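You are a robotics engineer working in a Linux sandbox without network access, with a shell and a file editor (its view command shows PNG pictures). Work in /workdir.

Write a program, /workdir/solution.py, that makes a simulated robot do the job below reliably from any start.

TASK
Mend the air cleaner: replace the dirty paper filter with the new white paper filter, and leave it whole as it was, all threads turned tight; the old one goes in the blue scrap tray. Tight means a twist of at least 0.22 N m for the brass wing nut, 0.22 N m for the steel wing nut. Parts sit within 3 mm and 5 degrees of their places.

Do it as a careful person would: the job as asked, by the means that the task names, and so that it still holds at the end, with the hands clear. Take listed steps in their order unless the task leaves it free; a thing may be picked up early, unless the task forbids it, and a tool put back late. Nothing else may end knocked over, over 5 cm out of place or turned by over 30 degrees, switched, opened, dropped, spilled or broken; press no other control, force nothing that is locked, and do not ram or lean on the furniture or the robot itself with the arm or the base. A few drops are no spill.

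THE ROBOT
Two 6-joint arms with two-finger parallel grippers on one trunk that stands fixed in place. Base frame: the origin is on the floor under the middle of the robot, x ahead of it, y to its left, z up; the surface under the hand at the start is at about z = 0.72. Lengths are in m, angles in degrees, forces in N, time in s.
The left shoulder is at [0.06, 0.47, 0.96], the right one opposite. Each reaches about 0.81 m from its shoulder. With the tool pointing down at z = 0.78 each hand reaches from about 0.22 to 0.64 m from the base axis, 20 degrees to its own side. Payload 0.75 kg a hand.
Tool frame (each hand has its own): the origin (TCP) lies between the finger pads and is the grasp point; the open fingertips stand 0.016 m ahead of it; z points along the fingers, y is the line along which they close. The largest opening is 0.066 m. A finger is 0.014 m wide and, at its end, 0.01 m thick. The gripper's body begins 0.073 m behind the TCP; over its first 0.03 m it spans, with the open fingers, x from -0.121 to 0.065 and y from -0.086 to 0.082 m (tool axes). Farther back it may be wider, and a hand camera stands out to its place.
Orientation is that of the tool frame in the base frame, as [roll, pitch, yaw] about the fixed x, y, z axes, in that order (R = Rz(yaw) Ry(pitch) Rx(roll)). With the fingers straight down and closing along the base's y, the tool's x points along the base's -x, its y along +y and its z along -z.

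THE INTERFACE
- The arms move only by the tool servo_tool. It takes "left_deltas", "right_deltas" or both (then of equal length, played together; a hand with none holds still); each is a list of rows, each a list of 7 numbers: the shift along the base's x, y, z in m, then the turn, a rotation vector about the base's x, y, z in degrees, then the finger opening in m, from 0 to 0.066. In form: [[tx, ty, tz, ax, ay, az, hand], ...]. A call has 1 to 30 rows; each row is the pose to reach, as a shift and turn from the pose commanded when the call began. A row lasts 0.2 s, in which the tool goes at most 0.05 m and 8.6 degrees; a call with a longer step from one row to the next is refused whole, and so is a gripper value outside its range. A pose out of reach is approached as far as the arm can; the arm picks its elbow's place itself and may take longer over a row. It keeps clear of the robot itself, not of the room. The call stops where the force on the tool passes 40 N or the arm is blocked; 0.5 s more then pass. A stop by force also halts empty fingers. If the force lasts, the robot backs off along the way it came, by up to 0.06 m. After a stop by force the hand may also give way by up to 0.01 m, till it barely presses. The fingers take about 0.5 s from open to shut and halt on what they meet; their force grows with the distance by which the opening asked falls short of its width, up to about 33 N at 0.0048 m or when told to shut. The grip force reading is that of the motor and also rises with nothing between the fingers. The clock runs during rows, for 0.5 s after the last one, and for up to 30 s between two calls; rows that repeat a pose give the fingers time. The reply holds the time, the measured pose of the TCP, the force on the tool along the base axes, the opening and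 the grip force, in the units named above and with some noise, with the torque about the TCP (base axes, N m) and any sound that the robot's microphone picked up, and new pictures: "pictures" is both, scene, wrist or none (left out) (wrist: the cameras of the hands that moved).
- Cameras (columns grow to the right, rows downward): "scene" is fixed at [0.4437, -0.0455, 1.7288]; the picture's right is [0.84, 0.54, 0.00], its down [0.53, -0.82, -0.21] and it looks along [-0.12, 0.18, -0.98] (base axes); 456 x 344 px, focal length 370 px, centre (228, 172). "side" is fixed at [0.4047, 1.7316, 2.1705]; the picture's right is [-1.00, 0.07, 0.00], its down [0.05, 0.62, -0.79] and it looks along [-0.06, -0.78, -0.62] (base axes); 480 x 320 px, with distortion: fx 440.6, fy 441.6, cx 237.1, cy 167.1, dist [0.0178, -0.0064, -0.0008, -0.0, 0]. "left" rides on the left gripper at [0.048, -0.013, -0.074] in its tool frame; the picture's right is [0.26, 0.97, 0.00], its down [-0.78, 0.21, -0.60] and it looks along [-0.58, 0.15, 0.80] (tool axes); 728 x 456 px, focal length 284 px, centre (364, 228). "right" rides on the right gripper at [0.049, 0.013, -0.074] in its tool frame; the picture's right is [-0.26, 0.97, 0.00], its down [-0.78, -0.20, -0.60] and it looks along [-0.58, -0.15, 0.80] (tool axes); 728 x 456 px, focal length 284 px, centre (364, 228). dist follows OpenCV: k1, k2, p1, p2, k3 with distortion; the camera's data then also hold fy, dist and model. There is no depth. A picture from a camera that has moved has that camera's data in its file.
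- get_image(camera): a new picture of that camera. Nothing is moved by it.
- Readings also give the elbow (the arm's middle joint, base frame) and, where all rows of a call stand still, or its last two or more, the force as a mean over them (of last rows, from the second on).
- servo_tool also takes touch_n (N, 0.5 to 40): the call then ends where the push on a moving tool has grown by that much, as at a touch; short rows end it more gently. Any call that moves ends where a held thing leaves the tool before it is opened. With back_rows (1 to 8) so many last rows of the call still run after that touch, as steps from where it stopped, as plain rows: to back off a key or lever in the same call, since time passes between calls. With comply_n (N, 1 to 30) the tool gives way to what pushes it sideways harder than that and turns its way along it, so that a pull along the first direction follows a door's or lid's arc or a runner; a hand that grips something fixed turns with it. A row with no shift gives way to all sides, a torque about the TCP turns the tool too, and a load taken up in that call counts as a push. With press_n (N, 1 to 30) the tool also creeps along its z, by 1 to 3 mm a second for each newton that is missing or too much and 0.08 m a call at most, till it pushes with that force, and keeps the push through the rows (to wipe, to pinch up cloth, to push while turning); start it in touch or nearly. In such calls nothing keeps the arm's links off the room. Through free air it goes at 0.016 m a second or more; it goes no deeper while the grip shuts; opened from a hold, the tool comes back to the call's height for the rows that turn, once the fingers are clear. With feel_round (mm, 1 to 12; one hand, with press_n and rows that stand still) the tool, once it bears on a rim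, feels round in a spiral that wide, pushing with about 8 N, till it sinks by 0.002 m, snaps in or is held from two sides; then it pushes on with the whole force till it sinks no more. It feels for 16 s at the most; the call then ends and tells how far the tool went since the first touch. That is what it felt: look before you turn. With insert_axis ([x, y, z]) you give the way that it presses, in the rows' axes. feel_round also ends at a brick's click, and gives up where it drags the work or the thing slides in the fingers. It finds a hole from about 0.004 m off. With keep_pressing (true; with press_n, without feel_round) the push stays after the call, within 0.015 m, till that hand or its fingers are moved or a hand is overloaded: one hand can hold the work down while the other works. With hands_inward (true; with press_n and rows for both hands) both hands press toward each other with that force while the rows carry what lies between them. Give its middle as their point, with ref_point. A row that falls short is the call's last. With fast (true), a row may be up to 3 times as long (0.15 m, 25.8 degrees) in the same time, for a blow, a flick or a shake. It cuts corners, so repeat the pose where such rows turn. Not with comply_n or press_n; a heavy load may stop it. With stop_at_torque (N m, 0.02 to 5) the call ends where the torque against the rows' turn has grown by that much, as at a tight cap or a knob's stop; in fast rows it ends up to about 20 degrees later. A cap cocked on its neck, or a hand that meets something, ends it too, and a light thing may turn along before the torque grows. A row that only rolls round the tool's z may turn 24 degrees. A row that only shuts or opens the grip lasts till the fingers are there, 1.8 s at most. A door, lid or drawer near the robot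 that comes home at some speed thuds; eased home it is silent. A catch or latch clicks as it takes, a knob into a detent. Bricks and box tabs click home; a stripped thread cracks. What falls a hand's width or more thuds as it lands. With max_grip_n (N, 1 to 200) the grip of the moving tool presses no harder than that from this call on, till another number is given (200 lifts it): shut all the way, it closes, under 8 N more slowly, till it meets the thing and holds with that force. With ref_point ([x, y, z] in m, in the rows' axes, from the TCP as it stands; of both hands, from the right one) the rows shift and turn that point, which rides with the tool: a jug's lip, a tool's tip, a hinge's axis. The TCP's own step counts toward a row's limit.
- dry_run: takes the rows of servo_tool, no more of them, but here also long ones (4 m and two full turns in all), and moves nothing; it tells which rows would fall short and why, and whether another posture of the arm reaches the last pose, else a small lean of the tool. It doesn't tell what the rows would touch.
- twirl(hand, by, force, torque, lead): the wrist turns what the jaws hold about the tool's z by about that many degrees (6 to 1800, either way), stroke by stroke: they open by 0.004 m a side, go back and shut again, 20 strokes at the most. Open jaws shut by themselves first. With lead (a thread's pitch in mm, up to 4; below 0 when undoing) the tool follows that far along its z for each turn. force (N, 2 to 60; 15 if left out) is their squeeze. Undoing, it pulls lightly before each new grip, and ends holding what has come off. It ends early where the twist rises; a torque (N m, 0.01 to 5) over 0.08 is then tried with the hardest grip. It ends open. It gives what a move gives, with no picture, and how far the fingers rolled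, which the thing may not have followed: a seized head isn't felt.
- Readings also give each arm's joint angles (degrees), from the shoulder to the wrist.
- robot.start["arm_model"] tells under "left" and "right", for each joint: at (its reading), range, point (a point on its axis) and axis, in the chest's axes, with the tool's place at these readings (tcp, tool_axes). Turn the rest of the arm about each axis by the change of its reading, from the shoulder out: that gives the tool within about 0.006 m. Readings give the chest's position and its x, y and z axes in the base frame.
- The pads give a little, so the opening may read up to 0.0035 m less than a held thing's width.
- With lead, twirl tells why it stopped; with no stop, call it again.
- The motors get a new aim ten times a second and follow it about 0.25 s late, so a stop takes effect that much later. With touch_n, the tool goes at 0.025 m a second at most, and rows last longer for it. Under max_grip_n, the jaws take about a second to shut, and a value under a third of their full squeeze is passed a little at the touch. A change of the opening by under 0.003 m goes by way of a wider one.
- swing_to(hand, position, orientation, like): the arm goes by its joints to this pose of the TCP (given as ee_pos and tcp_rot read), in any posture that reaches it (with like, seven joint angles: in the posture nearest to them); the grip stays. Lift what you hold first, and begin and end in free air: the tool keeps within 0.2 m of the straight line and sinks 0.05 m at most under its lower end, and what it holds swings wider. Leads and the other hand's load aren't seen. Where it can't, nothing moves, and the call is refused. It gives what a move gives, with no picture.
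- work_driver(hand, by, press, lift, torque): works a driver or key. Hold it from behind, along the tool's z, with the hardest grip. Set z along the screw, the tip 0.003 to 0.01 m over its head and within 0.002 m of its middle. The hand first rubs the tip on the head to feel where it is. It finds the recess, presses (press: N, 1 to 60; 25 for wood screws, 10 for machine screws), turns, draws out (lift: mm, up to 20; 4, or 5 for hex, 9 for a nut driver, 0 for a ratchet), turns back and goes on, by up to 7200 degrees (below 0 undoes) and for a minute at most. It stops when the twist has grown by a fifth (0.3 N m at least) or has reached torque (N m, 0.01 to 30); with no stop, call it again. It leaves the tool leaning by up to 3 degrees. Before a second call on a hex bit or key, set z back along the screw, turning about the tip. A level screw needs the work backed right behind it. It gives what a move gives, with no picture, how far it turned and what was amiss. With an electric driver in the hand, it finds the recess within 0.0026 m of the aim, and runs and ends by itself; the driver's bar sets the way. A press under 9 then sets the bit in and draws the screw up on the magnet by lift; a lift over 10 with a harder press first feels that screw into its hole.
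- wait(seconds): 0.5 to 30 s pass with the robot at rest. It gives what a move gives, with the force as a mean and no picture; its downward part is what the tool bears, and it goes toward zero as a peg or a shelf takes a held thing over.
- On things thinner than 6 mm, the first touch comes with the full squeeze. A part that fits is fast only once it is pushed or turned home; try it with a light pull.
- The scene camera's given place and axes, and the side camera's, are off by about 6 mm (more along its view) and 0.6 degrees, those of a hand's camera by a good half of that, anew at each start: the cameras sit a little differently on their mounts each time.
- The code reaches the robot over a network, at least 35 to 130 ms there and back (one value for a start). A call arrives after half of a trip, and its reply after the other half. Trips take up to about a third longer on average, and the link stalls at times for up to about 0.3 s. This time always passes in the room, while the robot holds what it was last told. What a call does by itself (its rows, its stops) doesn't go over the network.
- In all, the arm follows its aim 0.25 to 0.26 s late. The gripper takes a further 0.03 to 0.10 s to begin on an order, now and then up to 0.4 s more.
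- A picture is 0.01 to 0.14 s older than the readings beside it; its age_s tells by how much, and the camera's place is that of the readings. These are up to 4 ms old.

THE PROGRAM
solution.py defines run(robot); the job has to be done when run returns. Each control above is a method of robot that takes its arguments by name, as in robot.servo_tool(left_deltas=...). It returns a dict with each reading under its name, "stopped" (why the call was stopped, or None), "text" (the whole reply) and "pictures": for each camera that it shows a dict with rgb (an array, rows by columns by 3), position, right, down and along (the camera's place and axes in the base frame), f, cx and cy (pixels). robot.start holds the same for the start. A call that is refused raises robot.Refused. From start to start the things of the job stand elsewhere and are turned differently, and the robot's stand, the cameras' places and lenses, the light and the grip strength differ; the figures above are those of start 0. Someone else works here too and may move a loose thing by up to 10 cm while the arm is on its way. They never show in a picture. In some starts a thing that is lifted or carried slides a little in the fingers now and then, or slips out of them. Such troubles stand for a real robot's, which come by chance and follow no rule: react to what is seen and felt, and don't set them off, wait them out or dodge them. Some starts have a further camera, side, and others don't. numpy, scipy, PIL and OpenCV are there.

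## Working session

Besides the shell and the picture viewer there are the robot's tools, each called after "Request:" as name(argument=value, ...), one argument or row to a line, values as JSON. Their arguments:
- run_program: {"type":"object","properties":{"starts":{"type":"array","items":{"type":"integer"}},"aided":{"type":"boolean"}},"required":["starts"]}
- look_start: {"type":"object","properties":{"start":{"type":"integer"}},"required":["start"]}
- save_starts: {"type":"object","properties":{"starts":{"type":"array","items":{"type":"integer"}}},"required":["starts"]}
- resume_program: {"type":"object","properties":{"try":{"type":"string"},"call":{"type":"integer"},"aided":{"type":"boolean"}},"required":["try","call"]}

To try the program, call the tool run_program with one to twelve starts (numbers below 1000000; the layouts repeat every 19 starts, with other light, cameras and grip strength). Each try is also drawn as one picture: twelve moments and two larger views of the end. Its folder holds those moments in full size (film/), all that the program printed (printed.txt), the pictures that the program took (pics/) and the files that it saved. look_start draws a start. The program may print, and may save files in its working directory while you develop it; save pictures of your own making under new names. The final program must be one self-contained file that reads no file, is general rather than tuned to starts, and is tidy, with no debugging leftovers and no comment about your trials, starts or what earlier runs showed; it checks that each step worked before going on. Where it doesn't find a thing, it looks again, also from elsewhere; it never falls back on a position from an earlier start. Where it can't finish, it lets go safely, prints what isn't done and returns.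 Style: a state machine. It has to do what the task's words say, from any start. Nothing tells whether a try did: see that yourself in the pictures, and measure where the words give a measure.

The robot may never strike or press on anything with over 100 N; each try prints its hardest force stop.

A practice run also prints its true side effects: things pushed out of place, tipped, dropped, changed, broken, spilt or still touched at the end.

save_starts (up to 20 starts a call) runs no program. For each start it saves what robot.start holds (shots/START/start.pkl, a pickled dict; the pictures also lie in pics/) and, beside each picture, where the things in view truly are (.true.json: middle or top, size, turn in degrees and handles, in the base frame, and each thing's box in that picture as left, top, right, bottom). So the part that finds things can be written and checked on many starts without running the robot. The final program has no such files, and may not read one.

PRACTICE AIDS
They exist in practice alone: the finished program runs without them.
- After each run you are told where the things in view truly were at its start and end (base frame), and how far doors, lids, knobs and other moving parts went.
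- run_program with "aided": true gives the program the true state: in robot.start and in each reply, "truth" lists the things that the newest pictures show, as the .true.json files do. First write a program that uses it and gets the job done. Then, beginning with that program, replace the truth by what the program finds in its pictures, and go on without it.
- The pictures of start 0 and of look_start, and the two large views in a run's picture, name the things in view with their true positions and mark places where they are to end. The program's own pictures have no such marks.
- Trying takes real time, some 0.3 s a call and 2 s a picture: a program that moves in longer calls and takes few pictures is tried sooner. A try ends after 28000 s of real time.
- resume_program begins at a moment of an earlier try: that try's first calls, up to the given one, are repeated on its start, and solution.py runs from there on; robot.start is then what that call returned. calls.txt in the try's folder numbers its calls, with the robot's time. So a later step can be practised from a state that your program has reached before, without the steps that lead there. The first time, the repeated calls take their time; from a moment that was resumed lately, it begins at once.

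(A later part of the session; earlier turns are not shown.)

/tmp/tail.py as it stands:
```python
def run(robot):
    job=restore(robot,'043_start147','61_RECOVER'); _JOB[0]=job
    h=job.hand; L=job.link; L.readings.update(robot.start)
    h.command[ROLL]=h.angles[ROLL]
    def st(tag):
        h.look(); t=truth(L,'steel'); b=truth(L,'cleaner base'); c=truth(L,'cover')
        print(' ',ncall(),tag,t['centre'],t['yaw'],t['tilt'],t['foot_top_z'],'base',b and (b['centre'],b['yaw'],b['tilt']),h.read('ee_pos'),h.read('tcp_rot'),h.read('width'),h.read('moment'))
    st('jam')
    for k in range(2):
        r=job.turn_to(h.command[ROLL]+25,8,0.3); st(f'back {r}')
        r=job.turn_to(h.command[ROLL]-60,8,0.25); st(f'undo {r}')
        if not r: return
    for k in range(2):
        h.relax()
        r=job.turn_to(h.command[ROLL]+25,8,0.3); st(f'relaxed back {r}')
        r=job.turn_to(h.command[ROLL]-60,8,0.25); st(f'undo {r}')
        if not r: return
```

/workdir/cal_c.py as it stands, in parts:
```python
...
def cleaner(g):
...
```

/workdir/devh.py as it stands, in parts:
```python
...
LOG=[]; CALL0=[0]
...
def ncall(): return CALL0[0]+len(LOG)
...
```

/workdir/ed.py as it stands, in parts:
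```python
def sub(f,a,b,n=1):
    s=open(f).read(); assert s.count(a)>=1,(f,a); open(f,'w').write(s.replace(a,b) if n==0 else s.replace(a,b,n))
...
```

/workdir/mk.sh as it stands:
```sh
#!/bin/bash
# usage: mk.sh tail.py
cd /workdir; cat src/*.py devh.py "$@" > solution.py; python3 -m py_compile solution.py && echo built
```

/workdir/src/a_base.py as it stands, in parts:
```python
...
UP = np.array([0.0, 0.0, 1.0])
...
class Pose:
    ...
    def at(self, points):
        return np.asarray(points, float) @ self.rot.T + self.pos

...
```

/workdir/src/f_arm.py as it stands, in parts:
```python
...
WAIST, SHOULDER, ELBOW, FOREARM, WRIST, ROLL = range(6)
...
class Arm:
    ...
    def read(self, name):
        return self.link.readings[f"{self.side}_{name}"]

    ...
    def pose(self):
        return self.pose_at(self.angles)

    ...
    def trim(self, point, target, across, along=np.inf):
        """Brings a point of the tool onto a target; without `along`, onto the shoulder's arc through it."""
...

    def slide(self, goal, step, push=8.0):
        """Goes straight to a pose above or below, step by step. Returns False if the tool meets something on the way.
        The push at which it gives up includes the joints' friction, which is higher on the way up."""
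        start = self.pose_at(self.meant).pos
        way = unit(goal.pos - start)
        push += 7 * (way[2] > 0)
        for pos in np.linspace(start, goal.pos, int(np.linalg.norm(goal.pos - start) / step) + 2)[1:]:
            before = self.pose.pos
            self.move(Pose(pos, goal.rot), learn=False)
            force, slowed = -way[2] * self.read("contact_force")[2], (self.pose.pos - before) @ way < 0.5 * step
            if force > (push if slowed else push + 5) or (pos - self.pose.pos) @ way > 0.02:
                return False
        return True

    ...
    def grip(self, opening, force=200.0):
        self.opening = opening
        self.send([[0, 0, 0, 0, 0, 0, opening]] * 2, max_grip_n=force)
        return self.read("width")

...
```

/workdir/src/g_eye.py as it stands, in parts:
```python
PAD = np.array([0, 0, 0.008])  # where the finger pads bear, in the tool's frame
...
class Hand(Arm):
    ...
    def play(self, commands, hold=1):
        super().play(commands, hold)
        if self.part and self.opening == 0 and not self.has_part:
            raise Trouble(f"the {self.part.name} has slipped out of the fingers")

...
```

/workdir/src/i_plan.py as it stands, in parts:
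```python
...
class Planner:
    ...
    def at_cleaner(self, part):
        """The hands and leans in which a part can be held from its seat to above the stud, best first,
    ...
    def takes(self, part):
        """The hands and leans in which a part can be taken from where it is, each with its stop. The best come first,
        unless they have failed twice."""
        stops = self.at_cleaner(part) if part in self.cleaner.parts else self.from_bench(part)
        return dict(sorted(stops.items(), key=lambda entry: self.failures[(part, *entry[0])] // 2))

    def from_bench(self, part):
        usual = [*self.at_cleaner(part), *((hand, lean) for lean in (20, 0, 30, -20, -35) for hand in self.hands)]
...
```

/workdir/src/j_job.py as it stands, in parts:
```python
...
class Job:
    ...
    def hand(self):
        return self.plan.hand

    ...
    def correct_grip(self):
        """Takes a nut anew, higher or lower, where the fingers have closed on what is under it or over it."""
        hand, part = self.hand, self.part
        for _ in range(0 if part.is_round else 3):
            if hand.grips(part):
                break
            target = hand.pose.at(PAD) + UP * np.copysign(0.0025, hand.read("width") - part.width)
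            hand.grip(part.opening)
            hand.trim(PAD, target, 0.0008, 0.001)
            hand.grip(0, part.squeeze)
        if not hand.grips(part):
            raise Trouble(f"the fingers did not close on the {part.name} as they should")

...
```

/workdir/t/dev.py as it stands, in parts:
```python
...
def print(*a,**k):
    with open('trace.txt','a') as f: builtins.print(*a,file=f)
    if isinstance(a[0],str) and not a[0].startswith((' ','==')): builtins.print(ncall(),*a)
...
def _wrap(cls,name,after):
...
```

```bash
cd /workdir && cat src/a_base.py src/d_things.py; cat devh.py t/dev.py
```

```text
import copy
from collections import Counter
from contextlib import suppress
from dataclasses import dataclass, field
from enum import Enum, auto
from functools import cache
from itertools import product

import cv2
import numpy as np
from scipy.spatial.transform import Rotation

UP = np.array([0.0, 0.0, 1.0])


# ---------------------------------------------------------------- geometry

def turn(vector):
    """Rotation matrix of a rotation vector in radians."""
    return cv2.Rodrigues(np.asarray(vector, float))[0]


def turn_vector(matrix):
    return Rotation.from_matrix(matrix).as_rotvec()


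def about_z(degrees):
    return turn(UP * np.radians(degrees))


def about_y(degrees):
    return turn([0, np.radians(degrees), 0])


def unit(v):
    return v / np.maximum(np.linalg.norm(v, axis=-1, keepdims=True), 1e-12)


def wrap(angle, period=360.0):
    return (angle + period / 2) % period - period / 2


def bearing(v):
    return float(np.degrees(np.arctan2(v[1], v[0])))


def angle_between(a, b):
    return float(np.degrees(np.arccos(np.clip(unit(a) @ unit(b), -1, 1))))


def tilt_onto(a, b):
    """The smallest rotation that takes direction a to direction b."""
    return turn(unit(np.cross(a, b)) * np.radians(angle_between(a, b)))


def in_batches(function, rows, size):
    return np.concatenate([function(batch) for batch in np.array_split(rows, len(rows) // size + 1)])


class Pose:
    def __init__(self, pos=(0, 0, 0), rot=None):
        self.pos = np.array(pos, float)
        self.rot = np.eye(3) if rot is None else np.array(rot, float)

    def __matmul__(self, other):
        return Pose(self.at(other.pos), self.rot @ other.rot)

    def at(self, points):
        return np.asarray(points, float) @ self.rot.T + self.pos

    def inverse(self):
        return Pose(-self.pos @ self.rot, self.rot.T)

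    def shifted(self, step):
        return Pose(self.pos + step, self.rot)

    def turned(self, rot, pivot):
        return Pose(pivot + rot @ (self.pos - pivot), rot @ self.rot)

    @property
    def axis(self):
        return self.rot[:, 2]

    @property
    def tilted(self):
        return angle_between(self.axis, UP) > 7

    @property
    def yaw(self):
        return bearing(self.rot[:, 0])


# ---------------------------------------------------------------- the things of the job

BENCH_Z = 0.72
PLATE_TOP = 0.0124
STUD_TOP = 0.181
NECK = 0.03  # the cleaner's radius between its plate and its flange


def glaring(r, g, b):
    return (r > 250) & (g > 240) & (b > 235)


def wooden(r, g, b):
    warm = (r > 0.99 * g) & (r < 1.35 * g) & (r > 1.04 * b) & (g > 0.98 * b) & (g < 1.65 * b)
    return warm & (r > 110) | glaring(r, g, b)


def grey(r, g, b):
    return np.maximum(r, b) < 1.35 * np.minimum(g, np.minimum(r, b)) + 8


def dark(r, g, b):
    return grey(r, g, b) & ((g < 150) | ~wooden(r, g, b))


def blue(r, g, b):
    return (b > 1.25 * r + 8) & (b > 1.1 * g)


def orange(r, g, b):
    return ((r > 1.5 * g) | (r > 250) & (g < 220)) & (r > 1.55 * b) & (r > 120)


def rusty(r, g, b):
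    return (r > 1.18 * g) & (g < 1.3 * b) & (r < 2 * g)


def yellow(r, g, b):
    return (g > 1.4 * b) & (r < 1.5 * g)


@dataclass(eq=False)
class Thing:
    """What a thing looks like. Its origin is the middle of its underside."""
    name: str
    shape: Shape
    radius: float
    height: float
    rings: list  # the solids that look the same however it is turned
    paints: list  # (radius, height, colour, least share) of circles of known colour on or round it
    is_round: bool = True

    @property
    def middle(self):
        return UP * self.height / 2

    def painted(self, view, pose, shifts, count=None):
        """For each shift of the pose, whether the (first so many) colours are right, and by how much."""
        shares = np.array([view.share(pose.at(circle(radius, z, 16)[0]), shifts, colour) - least
                           for radius, z, colour, least in self.paints[:count]])
        return shares.min(0) >= 0, shares.mean(0)


@dataclass
class Gate:
    """A height of a part over the bench at which an opening in it has to be aimed with care."""
    height: float
    mouth: float  # how high that opening is on the part
    play: float  # how far off the middle it may be
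    beyond: float = -0.008  # how far the part is sent on from there
    through: float = -0.003  # how far it has to get


@dataclass(eq=False)
class Part(Thing):
    """A loose part of the cleaner."""
    seat: float = 0.0  # the height over the bench at which it belongs
    gates: tuple = ()  # on its way down
    pad: float = 0.0  # the height on the part at which the finger pads take it
    width: float = 0.0
    opening: float = 0.066
    squeeze: float = 200.0
    pitch: float = 0.0
    travel: float = 0.0  # the length of thread between resting on the stud and tight


def oblong(x, y):
    return np.array([[1, 1], [-1, 1], [-1, -1], [1, -1]]) * [x, y]


def wing_nut(radius, height, bore):
    wing = Slab([(0.0074, 0.0026), (0.0148, 0.0052), (0.0187, 0.0121), (0.0167, 0.0174), (0.0094, 0.0168),
                 (0.0055, 0.009)], -0.0018, 0.0018)
    upright = turn([np.pi / 2, 0, 0])
    return Shape(("boss", Tube(radius, 0, height, bore)), ("wings", wing, Pose(rot=upright)),
                 ("wings", wing, Pose(rot=about_z(180) @ upright)))


def paper_filter(name, colour):
    shape = Shape(("sole", Tube(0.029, 0, 0.004, shows="top foot")),
                  ("pleats", Tube(0.0213, 0.004, 0.058, shows="sides")),
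                  ("cap", Tube(0.0227, 0.058, 0.06, 0.0046, "top bore")))
    return Part(name, shape, 0.029, 0.06, ["cap"], [(0.014, 0.06, colour, 0.6)],
                seat=0.066, gates=(Gate(0.124, 0.057, 0.0024), Gate(0.08, 0.057, 0.0008, -0.0055, -0.0022)),
                pad=0.054, width=0.0445, squeeze=16)


BASE = Thing(
    "air cleaner", Shape(("plate", Slab(oblong(0.08, 0.06), 0, PLATE_TOP)),
                         ("flange", Tube(0.0451, 0.062, 0.07, 0.0411, "top bore")),
                         ("floor", Tube(0.0445, 0.062, 0.066, shows="")),
                         ("spigot", Tube(0.011, 0.066, 0.074, shows="top foot")),
                         ("stud", Tube(0.0039, 0.074, 0.137, shows="sides")),
                         ("stud", Tube(0.0029, 0.137, 0.1798, shows="sides")),
                         ("tip", Tube(0.0019, 0.1798, STUD_TOP, shows="top"))),
    0.046, STUD_TOP, ["flange", "tip"], [(0.043, 0.07, grey, 0.5), (0.115, 0, wooden, 0.3)], is_round=False)
TRAY = Thing(
    "scrap tray", Shape(("walls", Slab(oblong(0.064, 0.054), 0, 0.03))),
    0.075, 0.03, [], [(0.045, 0.02, blue, 0.75), (0.095, 0, wooden, 0.4)], is_round=False)
COVER = Part(
    "cover", Shape(("skirt", Tube(0.0398, 0, 0.08, shows="sides")),
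                   ("skirt", Dome((0.0398, 0), (0.0397, 0.08), (0.0365, 0.0873))),
                   ("lid", Tube(0.0365, 0.08, 0.0873, shows="top")),
                   ("knob", Tube(0.0199, 0.0896, 0.1014, shows="top foot sides")),
                   ("hole", Tube(0.01, 0.1, 0.102, 0.0038, "bore"))),
    0.04, 0.102, ["lid", "knob"], [(0.029, 0.088, dark, 0.7)],
    seat=0.066, gates=(Gate(0.096, 0.085, 0.0018), Gate(0.07, 0, 0.0013, -0.006, -0.001)), pad=0.1, width=0.0394)
SLEEVE = Part(
    "foam sleeve", Shape(("foam", Tube(0.0289, 0, 0.044, 0.0236, "top foot sides bore depth"))),
    0.029, 0.044, ["foam"], [(0.0263, 0.044, yellow, 0.6)],
    seat=0.07, gates=(Gate(0.126, 0, 0.0009), Gate(0.07, 0, 0.0015, -0.002, 0.003)), pad=0.036, width=0.057, squeeze=14)
SLEEVE_EXIT = Gate(0.08, SLEEVE.height, 0.0009, 0.008, 0.003)  # where its top meets the filter's cap on the way up
STEEL_NUT = Part(
    "steel wing nut", wing_nut(0.0071, 0.0086, 0.0033), 0.019, 0.018, ["boss"],
    [(0.0052, 0.0086, grey, 0.4), (0.026, 0, wooden, 0.2)], is_round=False,
    seat=0.168, gates=(Gate(STUD_TOP, 0, 0.0013),), pad=0.0115, width=0.013, opening=0.046,
    pitch=0.001, travel=0.007)
BRASS_NUT = Part(
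    "brass wing nut", wing_nut(0.0079, 0.0092, 0.0043), 0.019, 0.018, ["boss"],
    [(0.0061, 0.0092, yellow, 0.4), (0.026, 0, wooden, 0.2)], is_round=False,
    seat=0.126, gates=(Gate(STUD_TOP, 0, 0.0022),), pad=0.0115, width=0.0147, opening=0.046,
    pitch=0.00125, travel=0.0078)
OLD_FILTER = paper_filter("dirty filter", rusty)
NEW_FILTER = paper_filter("new filter", orange)


def best_yaw(view, shape, pose, shifts, parts=None, step=10):
    """The pose, shifted and turned about its own axis, in which a shape lies best on the picture's edges."""
    tries = []
    for yaw in np.arange(-90, 90, step):
        turned = pose @ Pose(rot=about_z(yaw))
        ranked, scores = best_shifts(view, shape, turned, shifts, parts)
        tries.append((scores[0], turned.shifted(ranked[0])))
    return max(tries, key=lambda entry: entry[0])[1]


def standing_fits(view, thing, guess, reach, sink=0.006):
    """Fits, the likeliest first, of a thing that stands within reach of a guess, its height known to within
    `sink`. In a wide search the colour round it has to be right too."""
    top, colours = UP * thing.height, None if reach > 0.1 else 1
    step = 1.5 * np.linalg.norm(guess.at(top) - view.camera.pos) / view.focal[0]
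    shifts = grid(span(reach, step), span(reach, step), [0]) @ guess.rot.T
    shifts = shifts[view.clear(view.project(guess.at(top) + shifts))]
    if len(shifts) == 0:
        return
    right, scores = thing.painted(view, guess, shifts, colours)
    shifts, scores = shifts[right], 0.3 * scores[right]
    if thing.rings and len(shifts):
        points, along = thing.shape.edges(UP, thing.rings)
        points, along = guess.at(points), along @ guess.rot.T
        scores += in_batches(lambda batch: agreement(view, points + batch[:, None], along, 1.5), shifts, 500)
    for _ in range(6):
        if len(shifts) == 0:
            return
        pose = guess.shifted(shifts[np.argmax(scores)])
        others = np.linalg.norm(shifts - shifts[np.argmax(scores)], axis=1) > 0.6 * thing.radius
        shifts, scores = shifts[others], scores[others]
        near = sight_shifts(view, pose.at(top), (2 if thing.rings else 5) * step, 2 * sink, max(sink, 0.003))
        if thing.is_round:
            pose = pose.shifted(best_shifts(view, thing.shape, pose, near)[0][0])
        else:
            pose = best_yaw(view, thing.shape, pose, near)
        pose, support = fit(view, thing.shape, pose, top, (0.01, 0.01, sink), (1.2, 1.2, 8), reaches=(3, 3, 2, 2))
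        yield pose, support * thing.painted(view, pose, NO_SHIFT, colours)[0][0]


def tippings(pose, pivot, tilts):
    """The pose, tipped about a pivot toward all sides by each of some angles."""
    return [pose @ Pose().turned(about_z(yaw) @ about_y(tilt), pivot) for tilt in tilts
            for yaw in np.linspace(0, 360, int(33 * np.sin(np.radians(tilt))) + 1, endpoint=False)]


def tilted_fits(view, part, guesses, shifts):
    """Fits, the likeliest first, of a round part from some poses that are each tried with all the shifts."""
    radius, z, colour, _ = part.paints[0]
    body = part.shape.pieces[0][1]
    skin = np.vstack([circle(radius, z, 12)[0], circle(body.radius, (body.low + body.high) / 2, 24)[0]])
    starts = []
    for guess in guesses:
        showing = guess.at(skin[~part.shape.hides(skin, guess.inverse().at(view.camera.pos))])
        coloured = shifts[view.shows(showing + shifts[:, None], colour).mean(1) > 0.55]
        if len(coloured):
            ranked, scores = best_shifts(view, part.shape, guess, coloured)
            starts.append((scores[0], guess.shifted(ranked[0])))
    for _, start in sorted(starts, key=lambda entry: -entry[0])[:8]:
        yield fit(view, part.shape, start, part.middle, 0.008, (6, 6, 0), (5, 4, 3, 2, 2))


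def loose_fits(view, part, point, reach):
    """Fits of a part that stands, leans or lies within reach of a point on the bench."""
    foot = Pose([*point[:2], BENCH_Z])
    yield from standing_fits(view, part, foot.shifted(UP * PLATE_TOP / 2), reach, 0.008)
    if part.is_round:
        rims = np.vstack([part.shape.edges(UP)[0], circle(part.radius, 0)[0]])
        guesses = [guess.shifted(UP * (BENCH_Z - guess.at(rims)[:, 2].min()))
                   for guess in tippings(foot, part.middle, (15, 30, 45, 60, 76, 93))]
        yield from tilted_fits(view, part, guesses, grid(span(reach, 0.003), span(reach, 0.003), [0]))


def fits_near(view, part, known):
    """Fits of a loose part close to its known pose."""
    if not known.tilted:
        return standing_fits(view, part, Pose(known.pos), 0.025)
    near = sight_shifts(view, known.at(part.middle), 0.02, 0.012)
    return tilted_fits(view, part, tippings(known, part.middle, (0, 8)), near)


def find_tray(view, guess, reach):
    """Where the tray is within reach of a guess, told from where its blue ends; None if it isn't there."""
    shifts, rim = grid(span(reach, 0.002), span(reach, 0.002), [0]), TRAY.shape.edges(UP)[0]
    inside, outside = (view.share(guess.at(rim * [size, size, 1]), shifts, blue) for size in (0.92, 1.12))
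    scores = inside - outside
    return guess.shifted(shifts[scores > scores.max() - 0.03].mean(0)) if scores.max() > 0.8 else None


def locate(view, shape, guess, pivot, across, tilt, parts=None, rings=None):
    """Fits of a shape that is at most `across` m and `tilt` degrees from a guess, the likeliest first. Given rings
    round the pivot, it finds those first and then swings the rest into place."""
    near = sight_shifts(view, guess.at(pivot), across, min(across, 0.03), max(0.002, across / 6))
    for pose in likely_poses(view, shape, guess, near, across / 3, rings or parts):
        if rings:
            pose, _ = fit(view, shape, pose, pivot, 0.01, 0.01, (4, 3), rings)
            pose = best_turn(view, shape, pose, pivot, tilt, parts)
        yield fit(view, shape, pose, pivot, across / 2, (tilt / 2, tilt / 2, 1.5), (4, 3, 2, 2), parts, prior=guess)


# ======== development harness
import pickle, time, os
np.set_printoptions(precision=4,suppress=True,linewidth=200,legacy='1.25')
LOG=[]; CALL0=[0]
_call=Link.call
def _logged(self,name,**k):
    try: o=_call(self,name,**k)
    except Trouble:
        LOG.append((name,k,None)); raise
    LOG.append((name,k,{a:b for a,b in o.items() if a!='pictures'})); return o
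Link.call=_logged
def ncall(): return CALL0[0]+len(LOG)
def extra(o): return ' | '.join(l for l in o['text'].split('\n') if not l.startswith(('left_','right_','time_s','chest','left joints','right joints')))
def show(a,tag=''):
    print(ncall(),tag,a.read('ee_pos'),a.read('tcp_rot'),'F',a.read('contact_force'),'M',a.read('moment'),'w',a.read('width'),a.read('gripper_force'),'j7',a.read('joint angles')[6],extra(a.link.readings))
def perr(P,G): return np.round((P.pos-G.pos)*1000,1),np.round(np.degrees(turn_vector(P.rot@G.rot.T)),1)
def savelog(): pickle.dump(LOG,open('log.pkl','wb'))
Link.__getstate__=lambda s:{'readings':{k:v for k,v in s.readings.items() if k!='pictures'}}
_G=globals()
def _named(o):
    for n,v in _G.items():
        if v is o and not n.startswith('_'): return n
class _P(pickle.Pickler):
    def persistent_id(s,o):
        if isinstance(o,Enum): return 'State.'+o.name
        if isinstance(o,Thing) or (callable(o) and getattr(o,'__module__','')==_G['__name__'] and hasattr(o,'__name__')): return _named(o)
class _U(pickle.Unpickler):
    def persistent_load(s,n): return eval(n,_G)
def ckpt(name,obj):
    with open(f'ck_{name}.pkl','wb') as f: _P(f).dump((ncall(),obj))
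def restore(robot,run,name):
    import glob
    n,obj=_U(open(glob.glob(f'/workdir/runs/{run}*/ck_{name}.pkl')[0],'rb')).load(); CALL0[0]=n
    L=obj['L'] if isinstance(obj,dict) else obj.link
    if hasattr(obj,'tray'): obj.bench.tray=obj.tray
    L.robot=robot; return obj
def truth(L,name):
    for t in L.readings.get('truth',[]):
        if name in t['name']: return t
def ptruth(L,*names):
    for n in names:
        t=truth(L,n)
        if t: print('     truth',t['name'],t.get('centre'),'yaw',t.get('yaw'),'tilt',t.get('tilt'),t.get('size'),t.get('foot_top_z'))
Planner.failures=Counter()
Job.detours=Counter(); Stop.axis=UP
Bench.bulky=True
# ---- tracing
_T0=time.time(); _JOB=[None]
import builtins
def print(*a,**k):
    with open('trace.txt','a') as f: builtins.print(*a,file=f)
    if isinstance(a[0],str) and not a[0].startswith((' ','==')): builtins.print(ncall(),*a)
def _mm(v): return np.round(np.asarray(v)*1000,1)
TN={'steel wing nut':'steel','brass wing nut':'brass','cover':'cover','foam sleeve':'foam','dirty filter':'dirty','new filter':'white'}
def tline(L,names=None):
    b=truth(L,'cleaner base'); out=[]
    for k,n in TN.items():
        t=truth(L,n)
        if t and (names is None or k in names):
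            c=np.array(t['centre']); rel=b is not None and np.linalg.norm(c[:2]-b['centre'][:2])<0.03
            out.append(f"{n}{'@' if rel else ' '}{np.round((c[:2]-(b['centre'][:2] if rel else 0))*1000).astype(int)} z{round((t['foot_top_z'][0]-0.72)*1000)} t{t.get('tilt')}"+(f" y{t.get('yaw')}" if 'nut' in k else ''))
    if b and 'truth' in L.readings: out.append(f"base {b['centre'][:2]} y{b['yaw']}")
    return ' | '.join(out)
def _wrap(cls,name,after):
    f=getattr(cls,name)
    def g(self,*a,**k):
        n=ncall(); t=time.process_time()
        try: r=f(self,*a,**k)
        except Trouble:
            after(self,'TROUBLE',n,a,k); raise
        after(self,r,n,a,k); return r
    setattr(cls,name,g)
_fit=fit; _SUP=[]
def fit(*a,**k):
    r=_fit(*a,**k); _SUP.append(round(r[1],2)); return r
def _sups():
    s=list(_SUP); _SUP.clear(); return ' '.join(map(str,s if len(s)<12 else s[:4]+['..',len(s),'..']+s[-5:]))
_look=Hand.look; _VIEWS=[]
def _look2(self):
    v=_look(self); self._n=ncall(); return v
Hand.look=_look2
def _seth(self,view):
    n=len(_SUP); _sh0(self,view); best=max(_SUP[n:]); _SUP[n:]=[f'H{best}/{len(_SUP)-n}']
_sh0=Hand.see_hold; Hand.see_hold=_seth
def _sep(self,*a):
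    n=len(_SUP); r=_sp0(self,*a); best=max(_SUP[n:]); _SUP[n:]=[f'{a[2].name[0]}{best}'+('' if r else '!')]; return r
_sp0=Cleaner.see_part; Cleaner.see_part=_sep
def _rec(h,items): 
    _VIEWS.append((h._n,h.side,h.pose.pos,h.pose.rot,h.mount.pos,h.mount.rot,h.read('width'),items)); pickle.dump(_VIEWS,open('views.pkl','wb'))
def _it(t,P): return (_named(t),P.pos,P.rot)
def _insp(c,r,n,a,k):
    h=a[0]
    print(f" {ncall()} inspect {'ok' if isinstance(r,View) else r} site {_mm(c.pose.pos)} y{c.pose.yaw:.1f} sag {np.degrees(h.sag).round(1)}",' '.join(f"{p.name[:5]}{_mm(c.parts[p].pos)}" for p in c.showing),
      (f"HELD {_mm((c.pose.inverse()@h.held).pos)} tilt {_mm(c.pose.rot.T@h.held.axis*0.0573)[:2]} hold {_mm(h.hold.pos)}" if h.part else ''),_sups())
    if 'truth' in h.link.readings: print('        T',tline(h.link))
    _rec(h,[_it(BASE,c.pose)]+[_it(p,c.place_of(p)) for p in c.showing]+([_it(h.part,h.held)] if h.part else []))
_wrap(Cleaner,'inspect',_insp)
def _sob(j,r,n,a,k):
    print(f" {ncall()} bench {r if r=='TROUBLE' else (_mm(r.pos),round(r.yaw))}",'' if r=='TROUBLE' or not r.tilted else r.axis.round(2),_sups(),'T',tline(j.link,[j.part.name])); _rec(j.hand,[] if r=='TROUBLE' else [_it(j.part,r)])
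_wrap(Job,'see_on_bench',_sob)
def _sh(h,r,n,a,k):
    if r=='TROUBLE' or not a[0].screen.pieces:
        print(f" {ncall()} hold {r or ''} {_mm(h.hold.pos)} ax {np.degrees(h.hold.axis[:2]).round(1)} w {h.read('width')}",_sups(),'T',tline(h.link,[h.part.name])); _rec(h,[_it(h.part,h.held)])
_wrap(Hand,'see_hold',_sh)
_wrap(Arm,'trim',lambda s,r,n,a,k: print(f" {ncall()} trim {ncall()-n} rounds left {_mm(s.steps_to(a[0],a[1])[1])}"))
_wrap(Arm,'slide',lambda s,r,n,a,k: print(f" {ncall()} slide {r} off {_mm(s.pose.pos-a[0].pos)} F {s.read('contact_force')}"+(f" h {_JOB[0].height*1000:.1f}" if s.part else '')))
_wrap(Arm,'dip',lambda s,r,n,a,k: print(f" {ncall()} dip F {s.read('contact_force')} h {_JOB[0].height*1000:.1f} at {_mm((_JOB[0].cleaner.pose.inverse()@s.pose).at(a[0]))}"))
_wrap(Arm,'grip',lambda s,r,n,a,k: print(f" {ncall()} grip {a} w {s.read('width')} f {s.read('gripper_force')}"))
_wrap(Job,'turn_to',lambda j,r,n,a,k: print(f" {ncall()} turn {r} roll {j.hand.angles[5]:.1f} tw {j.hand.twist:.2f} w {j.hand.read('width')} at {_mm(j.hand.pose.pos-j.cleaner.pose.pos)} F {j.hand.read('contact_force')}"))
def _cr(j,r,n,a,k): print(f" {ncall()} creep {r} idle {a[0]:.2f}",[(round(-o[j.hand.side+'_joint angles'][6]*j.hand.outward,1),o[j.hand.side+'_moment'][2]) for _,_,o in LOG[n-CALL0[0]:] if o])
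_wrap(Job,'creep',_cr)
_wrap(Cleaner,'bears',lambda s,r,n,a,k: print(f' {ncall()} bears {a[1].name} {r}',_mm(s.parts[a[1]].pos-UP*a[1].seat) if r is True else '',_sups()))
_wrap(Job,'search',lambda s,r,n,a,k: print(f' {ncall()} search {a[0].name}',r if r=='TROUBLE' else (_mm(r.pos),r.axis.round(2),round(r.yaw)),_sups(),'T',tline(s.link,[a[0].name])))
_lf=loose_fits
def loose_fits(v,part,point,reach):
    h=next(h for h in _JOB[0].hands if not h.resting); _SUP.clear(); R=[]
    for r in _lf(v,part,point,reach):
        R.append(r)
        if r[1]>0.86: break
    r,s=best_of(R); print(f' {ncall()} loose {h.side} at {_mm(point)}',r and (_mm(r.pos),r.axis.round(2)),_sups()); _rec(h,[_it(part,r)] if r else []); return R
def _sc(c,r,n,a,k):
    m=len(_SUP); P=c.parts[a[2]]; print(f' {ncall()} crooked {a[2].name} {r} {_mm(P.pos)} ax {P.axis.round(2)}',_sups())
_wrap(Cleaner,'see_crooked',_sc)
def _tb(name):
    f=getattr(Job,name)
    def g(self):
        try: return f(self)
        except Trouble: raise
        except Exception:
            import traceback; print('BUG '+traceback.format_exc()); raise
    setattr(Job,name,g)
for _s in State:
    if _s is not State.END: _tb(_s.name.lower())
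_step=Job.step
def _step2(self):
    _JOB[0]=self; tag=f"{ncall()}_{self.state.name}"
    print(f"== {ncall()} {self.state.name} {self.part.name if self.part else ''} sim {self.link.readings['time_s']:.0f} real {time.time()-_T0:.0f}",flush=True)
    if self.first_scene: self.first_scene._slopes={}
    if self.state not in (State.LEAVE,): ckpt(tag,self)
    was=self.state; _step(self)
    if was is State.CHOOSE and self.plan: p=self.plan; print('   plan',p.hand.side,'lean',p.lean,'take',round(wrap(p.take.heading)),p.take.spot,'slanting'*p.take.slanting,'leave',round(wrap(p.leave.heading)),p.leave.spot)
    savelog()
Job.step=_step2
_ft=find_tray
def find_tray(*a):
    r=_ft(*a); print(f' {ncall()} tray',_mm(a[1].pos),r and _mm(r.pos)); return r
def resume(robot,run,name,stop=None):
    job=restore(robot,run,name)
    while job.state is not State.END and not (stop and stop(job)): job.step()
```

```bash
cd /workdir && cat ed.py && cat > x.py <<'EOT'
from ed import *
sub(I,'''        """The hands and leans in which a part can be taken from where it is, each with its stop. The best come first,
        unless they have failed twice."""
        stops = self.at_cleaner(part) if part in self.cleaner.parts else self.from_bench(part)
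        return dict(sorted(stops.items(), key=lambda entry: self.failures[(part, *entry[0])] // 2))
''','''        """The hands and leans in which a part can be taken from where it is, each with its stop. The best come first,
        for a nut the most upright, unless they have failed twice."""
        stops = self.at_cleaner(part) if part in self.cleaner.parts else self.from_bench(part)
        postures = sorted(stops, key=lambda posture: (self.failures[(part, *posture)] // 2, abs(posture[1]) * part.pitch))
        return {posture: stops[posture] for posture in postures}
''')
sub(F,'''    def slide(self, goal, step, push=8.0):''','''    def nudge(self, rise):
        """The same for an arm that may be adrift: the command creeps on till the tool has followed, then slackens."""
        start, way = self.pose.pos[2], -np.sign(rise) * np.eye(6)[SHOULDER]
        for _ in range(16):
            if (self.pose.pos[2] - start) / rise > 0.75:
                break
            self.play([self.command + 0.14 * way], hold=0)
        self.play([self.command - 0.8 * way], hold=0)
        self.meant = self.angles

    def slide(self, goal, step, push=8.0):''')
sub(J,'''            target = hand.pose.at(PAD) + UP * np.copysign(0.0025, hand.read("width") - part.width)
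            hand.grip(part.opening)
            hand.trim(PAD, target, 0.0008, 0.001)
''','''            rise = np.copysign(0.0025, hand.read("width") - part.width)
            hand.grip(part.opening)
            hand.nudge(rise)
''')
EOT
python3 x.py; awk 'length>120{print FILENAME": "FNR}' src/*.py; cat >> t/dev.py <<'EOT'
_wrap(Arm,'nudge',lambda s,r,n,a,k: print(f" {ncall()} nudge {a[0]} in {ncall()-n} z",[round(o[s.side+'_ee_pos'][2]*1000,1) for _,_,o in LOG[n-CALL0[0]-1:] if o],'F',s.read('contact_force')))
EOT
ls runs | tail -15; grep -n "^==" runs/047_start147*/trace.txt | tail -32
```

```text
def sub(f,a,b,n=1):
    s=open(f).read(); assert s.count(a)>=1,(f,a); open(f,'w').write(s.replace(a,b) if n==0 else s.replace(a,b,n))
def between(f,a,b,new):
    s=open(f).read(); i=s.index(a); k=s.index(b,i) if b else len(s); open(f,'w').write(s[:i]+new+s[k:])
A,B,C,D,F,G,H,I,J=['src/'+n+'.py' for n in 'a_base b_view c_fingers d_things f_arm g_eye h_world i_plan j_job'.split()]
src/i_plan.py: 99
043_start87
044_start147
045_start147
046_start147
047_start147
047_start152
047_start153
047_start157
047_start160
047_start165
047_start166
047_start53
047_start58
047_start71
048_start14
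145:== 278 GRASP dirty filter sim 520 real 908
156:== 297 LIFT_OFF dirty filter sim 556 real 969
161:== 318 SET_DOWN dirty filter sim 578 real 1004
168:== 335 CHOOSE dirty filter sim 597 real 1037
170:== 335 PICK_UP new filter sim 597 real 1038
179:== 355 PUT_ON new filter sim 626 real 1074
203:== 396 CHECK new filter sim 675 real 1160
207:== 399 CHOOSE new filter sim 682 real 1171
209:== 399 PICK_UP brass wing nut sim 682 real 1171
218:== 420 PUT_ON brass wing nut sim 711 real 1211
227:== 446 TIGHTEN brass wing nut sim 744 real 1271
268:== 582 RECOVER brass wing nut sim 1003 real 1676
270:== 585 SURVEY brass wing nut sim 1008 real 1680
281:== 599 CHOOSE brass wing nut sim 1031 real 1722
283:== 599 GRASP brass wing nut sim 1031 real 1722
294:== 619 TIGHTEN brass wing nut sim 1070 real 1770
302:== 703 CHECK brass wing nut sim 1158 real 1939
306:== 704 CHOOSE brass wing nut sim 1158 real 1952
308:== 704 PICK_UP foam sleeve sim 1158 real 1953
317:== 722 PUT_ON foam sleeve sim 1187 real 1992
344:== 770 CHECK foam sleeve sim 1249 real 2110
348:== 773 CHOOSE foam sleeve sim 1256 real 2127
350:== 773 PICK_UP cover sim 1256 real 2129
361:== 801 PUT_ON cover sim 1300 real 2188
388:== 841 CHECK cover sim 1347 real 2264
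392:== 844 CHOOSE cover sim 1355 real 2274
394:== 844 PICK_UP steel wing nut sim 1355 real 2274
403:== 858 PUT_ON steel wing nut sim 1375 real 2297
411:== 877 TIGHTEN steel wing nut sim 1422 real 2400
431:== 962 CHECK steel wing nut sim 1589 real 2714
435:== 963 CHOOSE steel wing nut sim 1589 real 2720
437:== 963 LEAVE  sim 1589 real 2720
```

```bash
cd /workdir && cat > x.py <<'EOT'
from ed import *
sub(I,'''        postures = sorted(stops, key=lambda posture: (self.failures[(part, *posture)] // 2, abs(posture[1]) * part.pitch))
        return {posture: stops[posture] for posture in postures}
''','''        ranks = {(hand, lean): (self.failures[part, hand, lean] // 2, abs(lean) * part.pitch) for hand, lean in stops}
        return {posture: stops[posture] for posture in sorted(stops, key=ranks.get)}
''')
EOT
python3 x.py; awk 'length>120{print FILENAME": "FNR}' src/*.py; grep -c "" t/dev.py; tail -3 t/dev.py | cut -c1-200; cat t/brk.py; sed -n 227,302p runs/047_start147*/trace.txt | cut -c1-220
```

```text
104
    job=restore(robot,run,name)
    while job.state is not State.END and not (stop and stop(job)): job.step()
_wrap(Arm,'nudge',lambda s,r,n,a,k: print(f" {ncall()} nudge {a[0]} in {ncall()-n} z",[round(o[s.side+'_ee_pos'][2]*1000,1) for _,_,o in LOG[n-CALL0[0]-1:] if o],'F',s.read('contact_force')))
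# measure the breakaway twist after each tightening, then tighten again
_creep=Job.creep
def _creep2(j,idle):
    if not _creep(j,idle): return False
    h=j.hand; top=h.twist; rec=[]
    h.spin([(-2.5,0,0)]*2); last=h.twist; peak=0; step=0.5
    for _ in range(45):
        h.spin([(-step,0,0)]); t=h.twist; rec.append((round(float(h.angles[ROLL]),1),round(t,2)))
        step=0.35 if last-t>0.02 else min(1.6*step,2.0); last=t; peak=min(peak,t)
        if peak<-0.15 and t>-0.13: break
    print(f' {ncall()} BREAK {j.part.name} top {top:.2f} idle {idle:.2f} peak {peak:.2f}',rec)
    for _ in range(8):
        if _creep(j,idle): return True
        if h.command[ROLL]>160: break
    return False
Job.creep=_creep2
== 446 TIGHTEN brass wing nut sim 744 real 1271
 447 turn False roll 89.6 tw 0.04 w 0.0149 at [  0.1  -3.2 151.1] F [-2.7, -2.7, 1.8]
 449 turn False roll 89.3 tw 0.13 w 0.0149 at [ -1.3  -1.7 151.9] F [-9.9, -7.3, 0.3]
 451 turn False roll 89.1 tw 0.18 w 0.015 at [ -1.2  -1.5 151.6] F [4.6, 6.8, 2.9]
 453 turn False roll 89.2 tw 0.17 w 0.0151 at [ -0.3  -2.6 151.1] F [-7.4, -7.1, 0.1]
 455 turn False roll 89.3 tw 0.16 w 0.0154 at [ -0.   -2.8 150. ] F [-8.9, -8.5, 0.3]
 457 turn True roll 75.2 tw -0.06 w 0.0152 at [ -0.1  -2.3 148.5] F [9.1, 11.2, 3.8]
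 468 creep False idle 0.16 [(77.3, 0.06), (80.8, 0.18), (83.8, 0.11), (87.4, 0.16), (90.8, 0.16), (94.2, 0.11), (97.7, 0.17), (101.1, 0.1), (104.6, 0.11), (108.0, 0.13), (111.6, 0.15)]
 470 grip (0.046,) w 0.0453 f 0.1
 480 trim 10 rounds left [2.  0.4 4.8]
 481 grip (0, 200.0) w 0.0155 f 30.9
 482 turn True roll 53.6 tw -0.03 w 0.0154 at [  2.9  -1.6 148. ] F [7.1, 9.4, 3.1]
 485 creep False idle 0.16 [(56.0, 0.08), (59.3, 0.07), (63.0, 0.09)]
 486 turn False roll 88.7 tw 0.19 w 0.0156 at [  0.9  -3.3 148. ] F [-12.1, -11.2, -2.9]
 488 turn False roll 88.9 tw 0.21 w 0.0155 at [ -2.7   0.2 147.3] F [-11.2, -6.8, -0.5]
 490 turn True roll 57.3 tw -0.05 w 0.0152 at [ -2.2  -0.4 147.2] F [13.1, 13.2, 6.0]
 493 creep False idle 0.17 [(59.2, 0.11), (62.6, 0.1), (66.3, 0.06)]
 494 turn False roll 88.4 tw 0.22 w 0.0152 at [ -3.1  -1.  149. ] F [-10.1, -9.1, 0.2]
 496 turn False roll 88.4 tw 0.23 w 0.0154 at [ -1.7  -4.1 146.7] F [-6.9, -7.8, 0.2]
 498 grip (0.046,) w 0.0461 f 0.1
 508 trim 10 rounds left [6.4 3.5 0.4]
 509 grip (0, 200.0) w 0.0148 f 31.6
 510 turn True roll -15.0 tw 0.01 w 0.0054 at [ -5.6   8.2 153.5] F [5.9, 7.2, 4.6]
 520 creep False idle 0.17 [(-12.5, 0.02), (-9.4, 0.09), (-5.4, 0.13), (-2.1, 0.08), (1.9, 0.11), (5.2, 0.1), (8.8, 0.02), (12.7, 0.03), (16.3, 0.08), (19.9, 0.06)]
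 521 turn False roll 90.9 tw 0.22 w 0.004 at [ -1.9  -4.  154.4] F [-18.9, -25.8, 0.2]
 523 grip (0.046,) w 0.0458 f 0.0
 533 trim 10 rounds left [1.1 0.7 3.2]
 534 grip (0, 200.0) w 0.0136 f 31.4
 535 turn True roll -8.0 tw -0.07 w 0.0073 at [ -7.4   3.7 152.3] F [1.7, 2.6, 1.1]
 544 creep False idle 0.18 [(-5.9, 0.15), (-3.1, 0.17), (0.4, 0.16), (3.6, 0.1), (7.5, 0.06), (11.3, 0.04), (15.2, 0.02), (18.3, 0.05), (22.5, 0.07)]
 545 turn False roll 90.4 tw 0.25 w 0.0076 at [ -8.6   2.3 153.4] F [-12.9, -13.9, -3.6]
 547 grip (0.046,) w 0.0456 f 0.2
 557 trim 10 rounds left [ 1.4  0.5 17.6]
 558 grip (0, 200.0) w 0.0053 f 30.9
 559 grip (0.046,) w 0.0454 f 0.2
 569 trim 10 rounds left [ 8.7 38.  22.1]
 570 grip (0, 200.0) w 0.0 f 22.8
 571 grip (0.046,) w 0.0459 f 0.2
 581 trim 10 rounds left [0.2 0.7 9.5]
 582 grip (0, 200.0) w 0.0001 f 23.9
TIGHTEN: the fingers did not close on the brass wing nut as they should
== 582 RECOVER brass wing nut sim 1003 real 1676
 584 grip (0.046,) w 0.0461 f 0.0
== 585 SURVEY brass wing nut sim 1008 real 1680
 590 inspect None site [457.5 -49.6 721.4] y-87.9 sag [-2.5  0.7  0. ] new f[ 0.4  0.7 64.5] brass[  0.   0. 126.]  0.53 0.53 0.47 0.43 0.45 0.43 0.41 0.43 0.44
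        T steel [ 583 -303] z0 t0 y-5.0 | brass@[0 0] z126 t0 y-42.0 | cover [ 745 -252] z0 t0 | foam [369  91] z0 t0 | dirty [ 454 -247] z4 t0 | white@[0 0] z66 t0 | base [0.442, -0.053] y-86.0
 591 bears brass wing nut False  0.4 b0.49!
 592 inspect None site [457.5 -49.6 721.4] y-87.9 sag [-2.5  0.7  0. ] new f[ 0.4  0.7 64.5]  0.52 0.48 0.48 0.44 0.43 0.53 0.45 0.43 0.47
        T steel [ 583 -303] z0 t0 y-5.0 | brass@[0 0] z126 t0 y-42.0 | cover [ 745 -252] z0 t0 | foam [369  91] z0 t0 | dirty [ 454 -247] z4 t0 | white@[0 0] z66 t0 | base [0.442, -0.053] y-86.0
 594 inspect ok site [435.9 -53.1 720.1] y-83.8 sag [-3.1  0.8  0. ] new f[-0.8  0.3 63.8]  0.84 0.85 0.97 0.97 n0.89
        T steel [ 583 -303] z0 t0 y-5.0 | brass@[0 0] z126 t0 y-42.0 | cover [ 745 -252] z0 t0 | foam [369  91] z0 t0 | dirty [ 454 -247] z4 t0 | white@[0 0] z66 t0 | base [0.442, -0.053] y-86.0
 599 inspect ok site [434.9 -60.2 718.5] y-88.4 sag [-1.5  2.1  0. ] new f[-0.4 -0.4 65.9] brass[ -0.2  -0.1 126.5]  0.76 0.81 0.91 0.91 n0.97 b0.84
        T steel [ 583 -303] z0 t0 y-5.0 | brass@[0 0] z126 t0 y-42.0 | cover [ 745 -252] z0 t0 | foam [369  91] z0 t0 | dirty [ 454 -247] z4 t0 | white@[0 0] z66 t0 | base [0.442, -0.053] y-86.0
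 599 bears brass wing nut True [-0.5 -0.3  1. ] 0.9 b0.86
== 599 CHOOSE brass wing nut sim 1031 real 1722
   plan right lean 0 take 48 None  leave 48 None
== 599 GRASP brass wing nut sim 1031 real 1722
 603 inspect ok site [440.6 -52.7 721.6] y-83.8 sag [-2.7  1.   0. ] new f[-0.4 -0.4 64.7] brass[ -0.3  -0.1 125.3]  0.93 0.96 0.96 n0.93 b0.93
        T steel [ 583 -303] z0 t0 y-5.0 | brass@[0 0] z126 t0 y-42.0 | cover [ 745 -252] z0 t0 | foam [369  91] z0 t0 | dirty [ 454 -247] z4 t0 | white@[0 0] z66 t0 | base [0.442, -0.053] y-86.0
 606 inspect ok site [442.  -53.7 720.7] y-84.1 sag [-2.9  0.8  0. ] new f[ 0.2 -0.2 65.5] brass[ -0.6  -0.4 127.4]  0.85 0.98 0.98 n0.92 b0.9
        T steel [ 583 -303] z0 t0 y-5.0 | brass@[0 0] z126 t0 y-42.0 | cover [ 745 -252] z0 t0 | foam [369  91] z0 t0 | dirty [ 454 -247] z4 t0 | white@[0 0] z66 t0 | base [0.442, -0.053] y-86.0
 608 inspect ok site [442.4 -53.9 721. ] y-84.3 sag [-2.9  0.8  0. ] new f[ 0.2 -0.2 65.6] brass[ -0.1  -0.  126.2]  0.94 0.98 0.98 n0.88 b0.83
        T steel [ 583 -303] z0 t0 y-5.0 | brass@[0 0] z126 t0 y-42.0 | cover [ 745 -252] z0 t0 | foam [369  91] z0 t0 | dirty [ 454 -247] z4 t0 | white@[0 0] z66 t0 | base [0.442, -0.053] y-86.0
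 608 trim 0 rounds left [0.  0.7 0.2]
 610 slide True off [1.1 0.3 0.9] F [2.5, 1.5, 4.2]
 617 trim 7 rounds left [0.9 0.3 0. ]
 618 grip (0, 200.0) w 0.0155 f 31.5
== 619 TIGHTEN brass wing nut sim 1070 real 1770
 620 turn False roll 89.6 tw 0.03 w 0.0155 at [ -0.5  -0.1 144.7] F [5.2, 5.9, 0.5]
 622 turn True roll 53.7 tw -0.21 w 0.0148 at [ -0.4   0.4 147.4] F [12.2, 12.3, 7.3]
 638 creep True idle 0.03 [(55.2, 0.13), (58.3, 0.28), (60.3, 0.28), (62.2, 0.31), (64.6, 0.29), (66.5, 0.25), (68.8, 0.29), (71.4, 0.28), (73.4, 0.23), (75.7, 0.32), (77.3, 0.34), (79.1, 0.47), (80.0, 0.46), (80.8, 0.41
 684 BREAK brass wing nut top 0.49 idle 0.03 peak -0.36 [(81.8, 0.04), (81.5, -0.01), (81.4, 0.05), (81.0, -0.02), (80.8, -0.04), (80.1, -0.05), (79.6, -0.11), (79.4, -0.08), (78.8, -0.09), (78.1, -0.07), (76.5, -0.07), 
 699 creep True idle 0.03 [(55.1, -0.02), (58.6, 0.09), (61.8, 0.26), (63.6, 0.3), (65.6, 0.37), (67.4, 0.35), (68.7, 0.28), (71.0, 0.27), (73.5, 0.28), (75.8, 0.23), (78.1, 0.27), (80.0, 0.35), (81.5, 0.43), (82.7, 0.45
 700 grip (0.046,) w 0.0456 f 0.0
 702 grip (0.046,) w 0.0456 f 0.1
== 703 CHECK brass wing nut sim 1158 real 1939
```

```bash
cd /workdir && cp -r src old/src_049 && ./mk.sh t/dev.py
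```

```text
built
```

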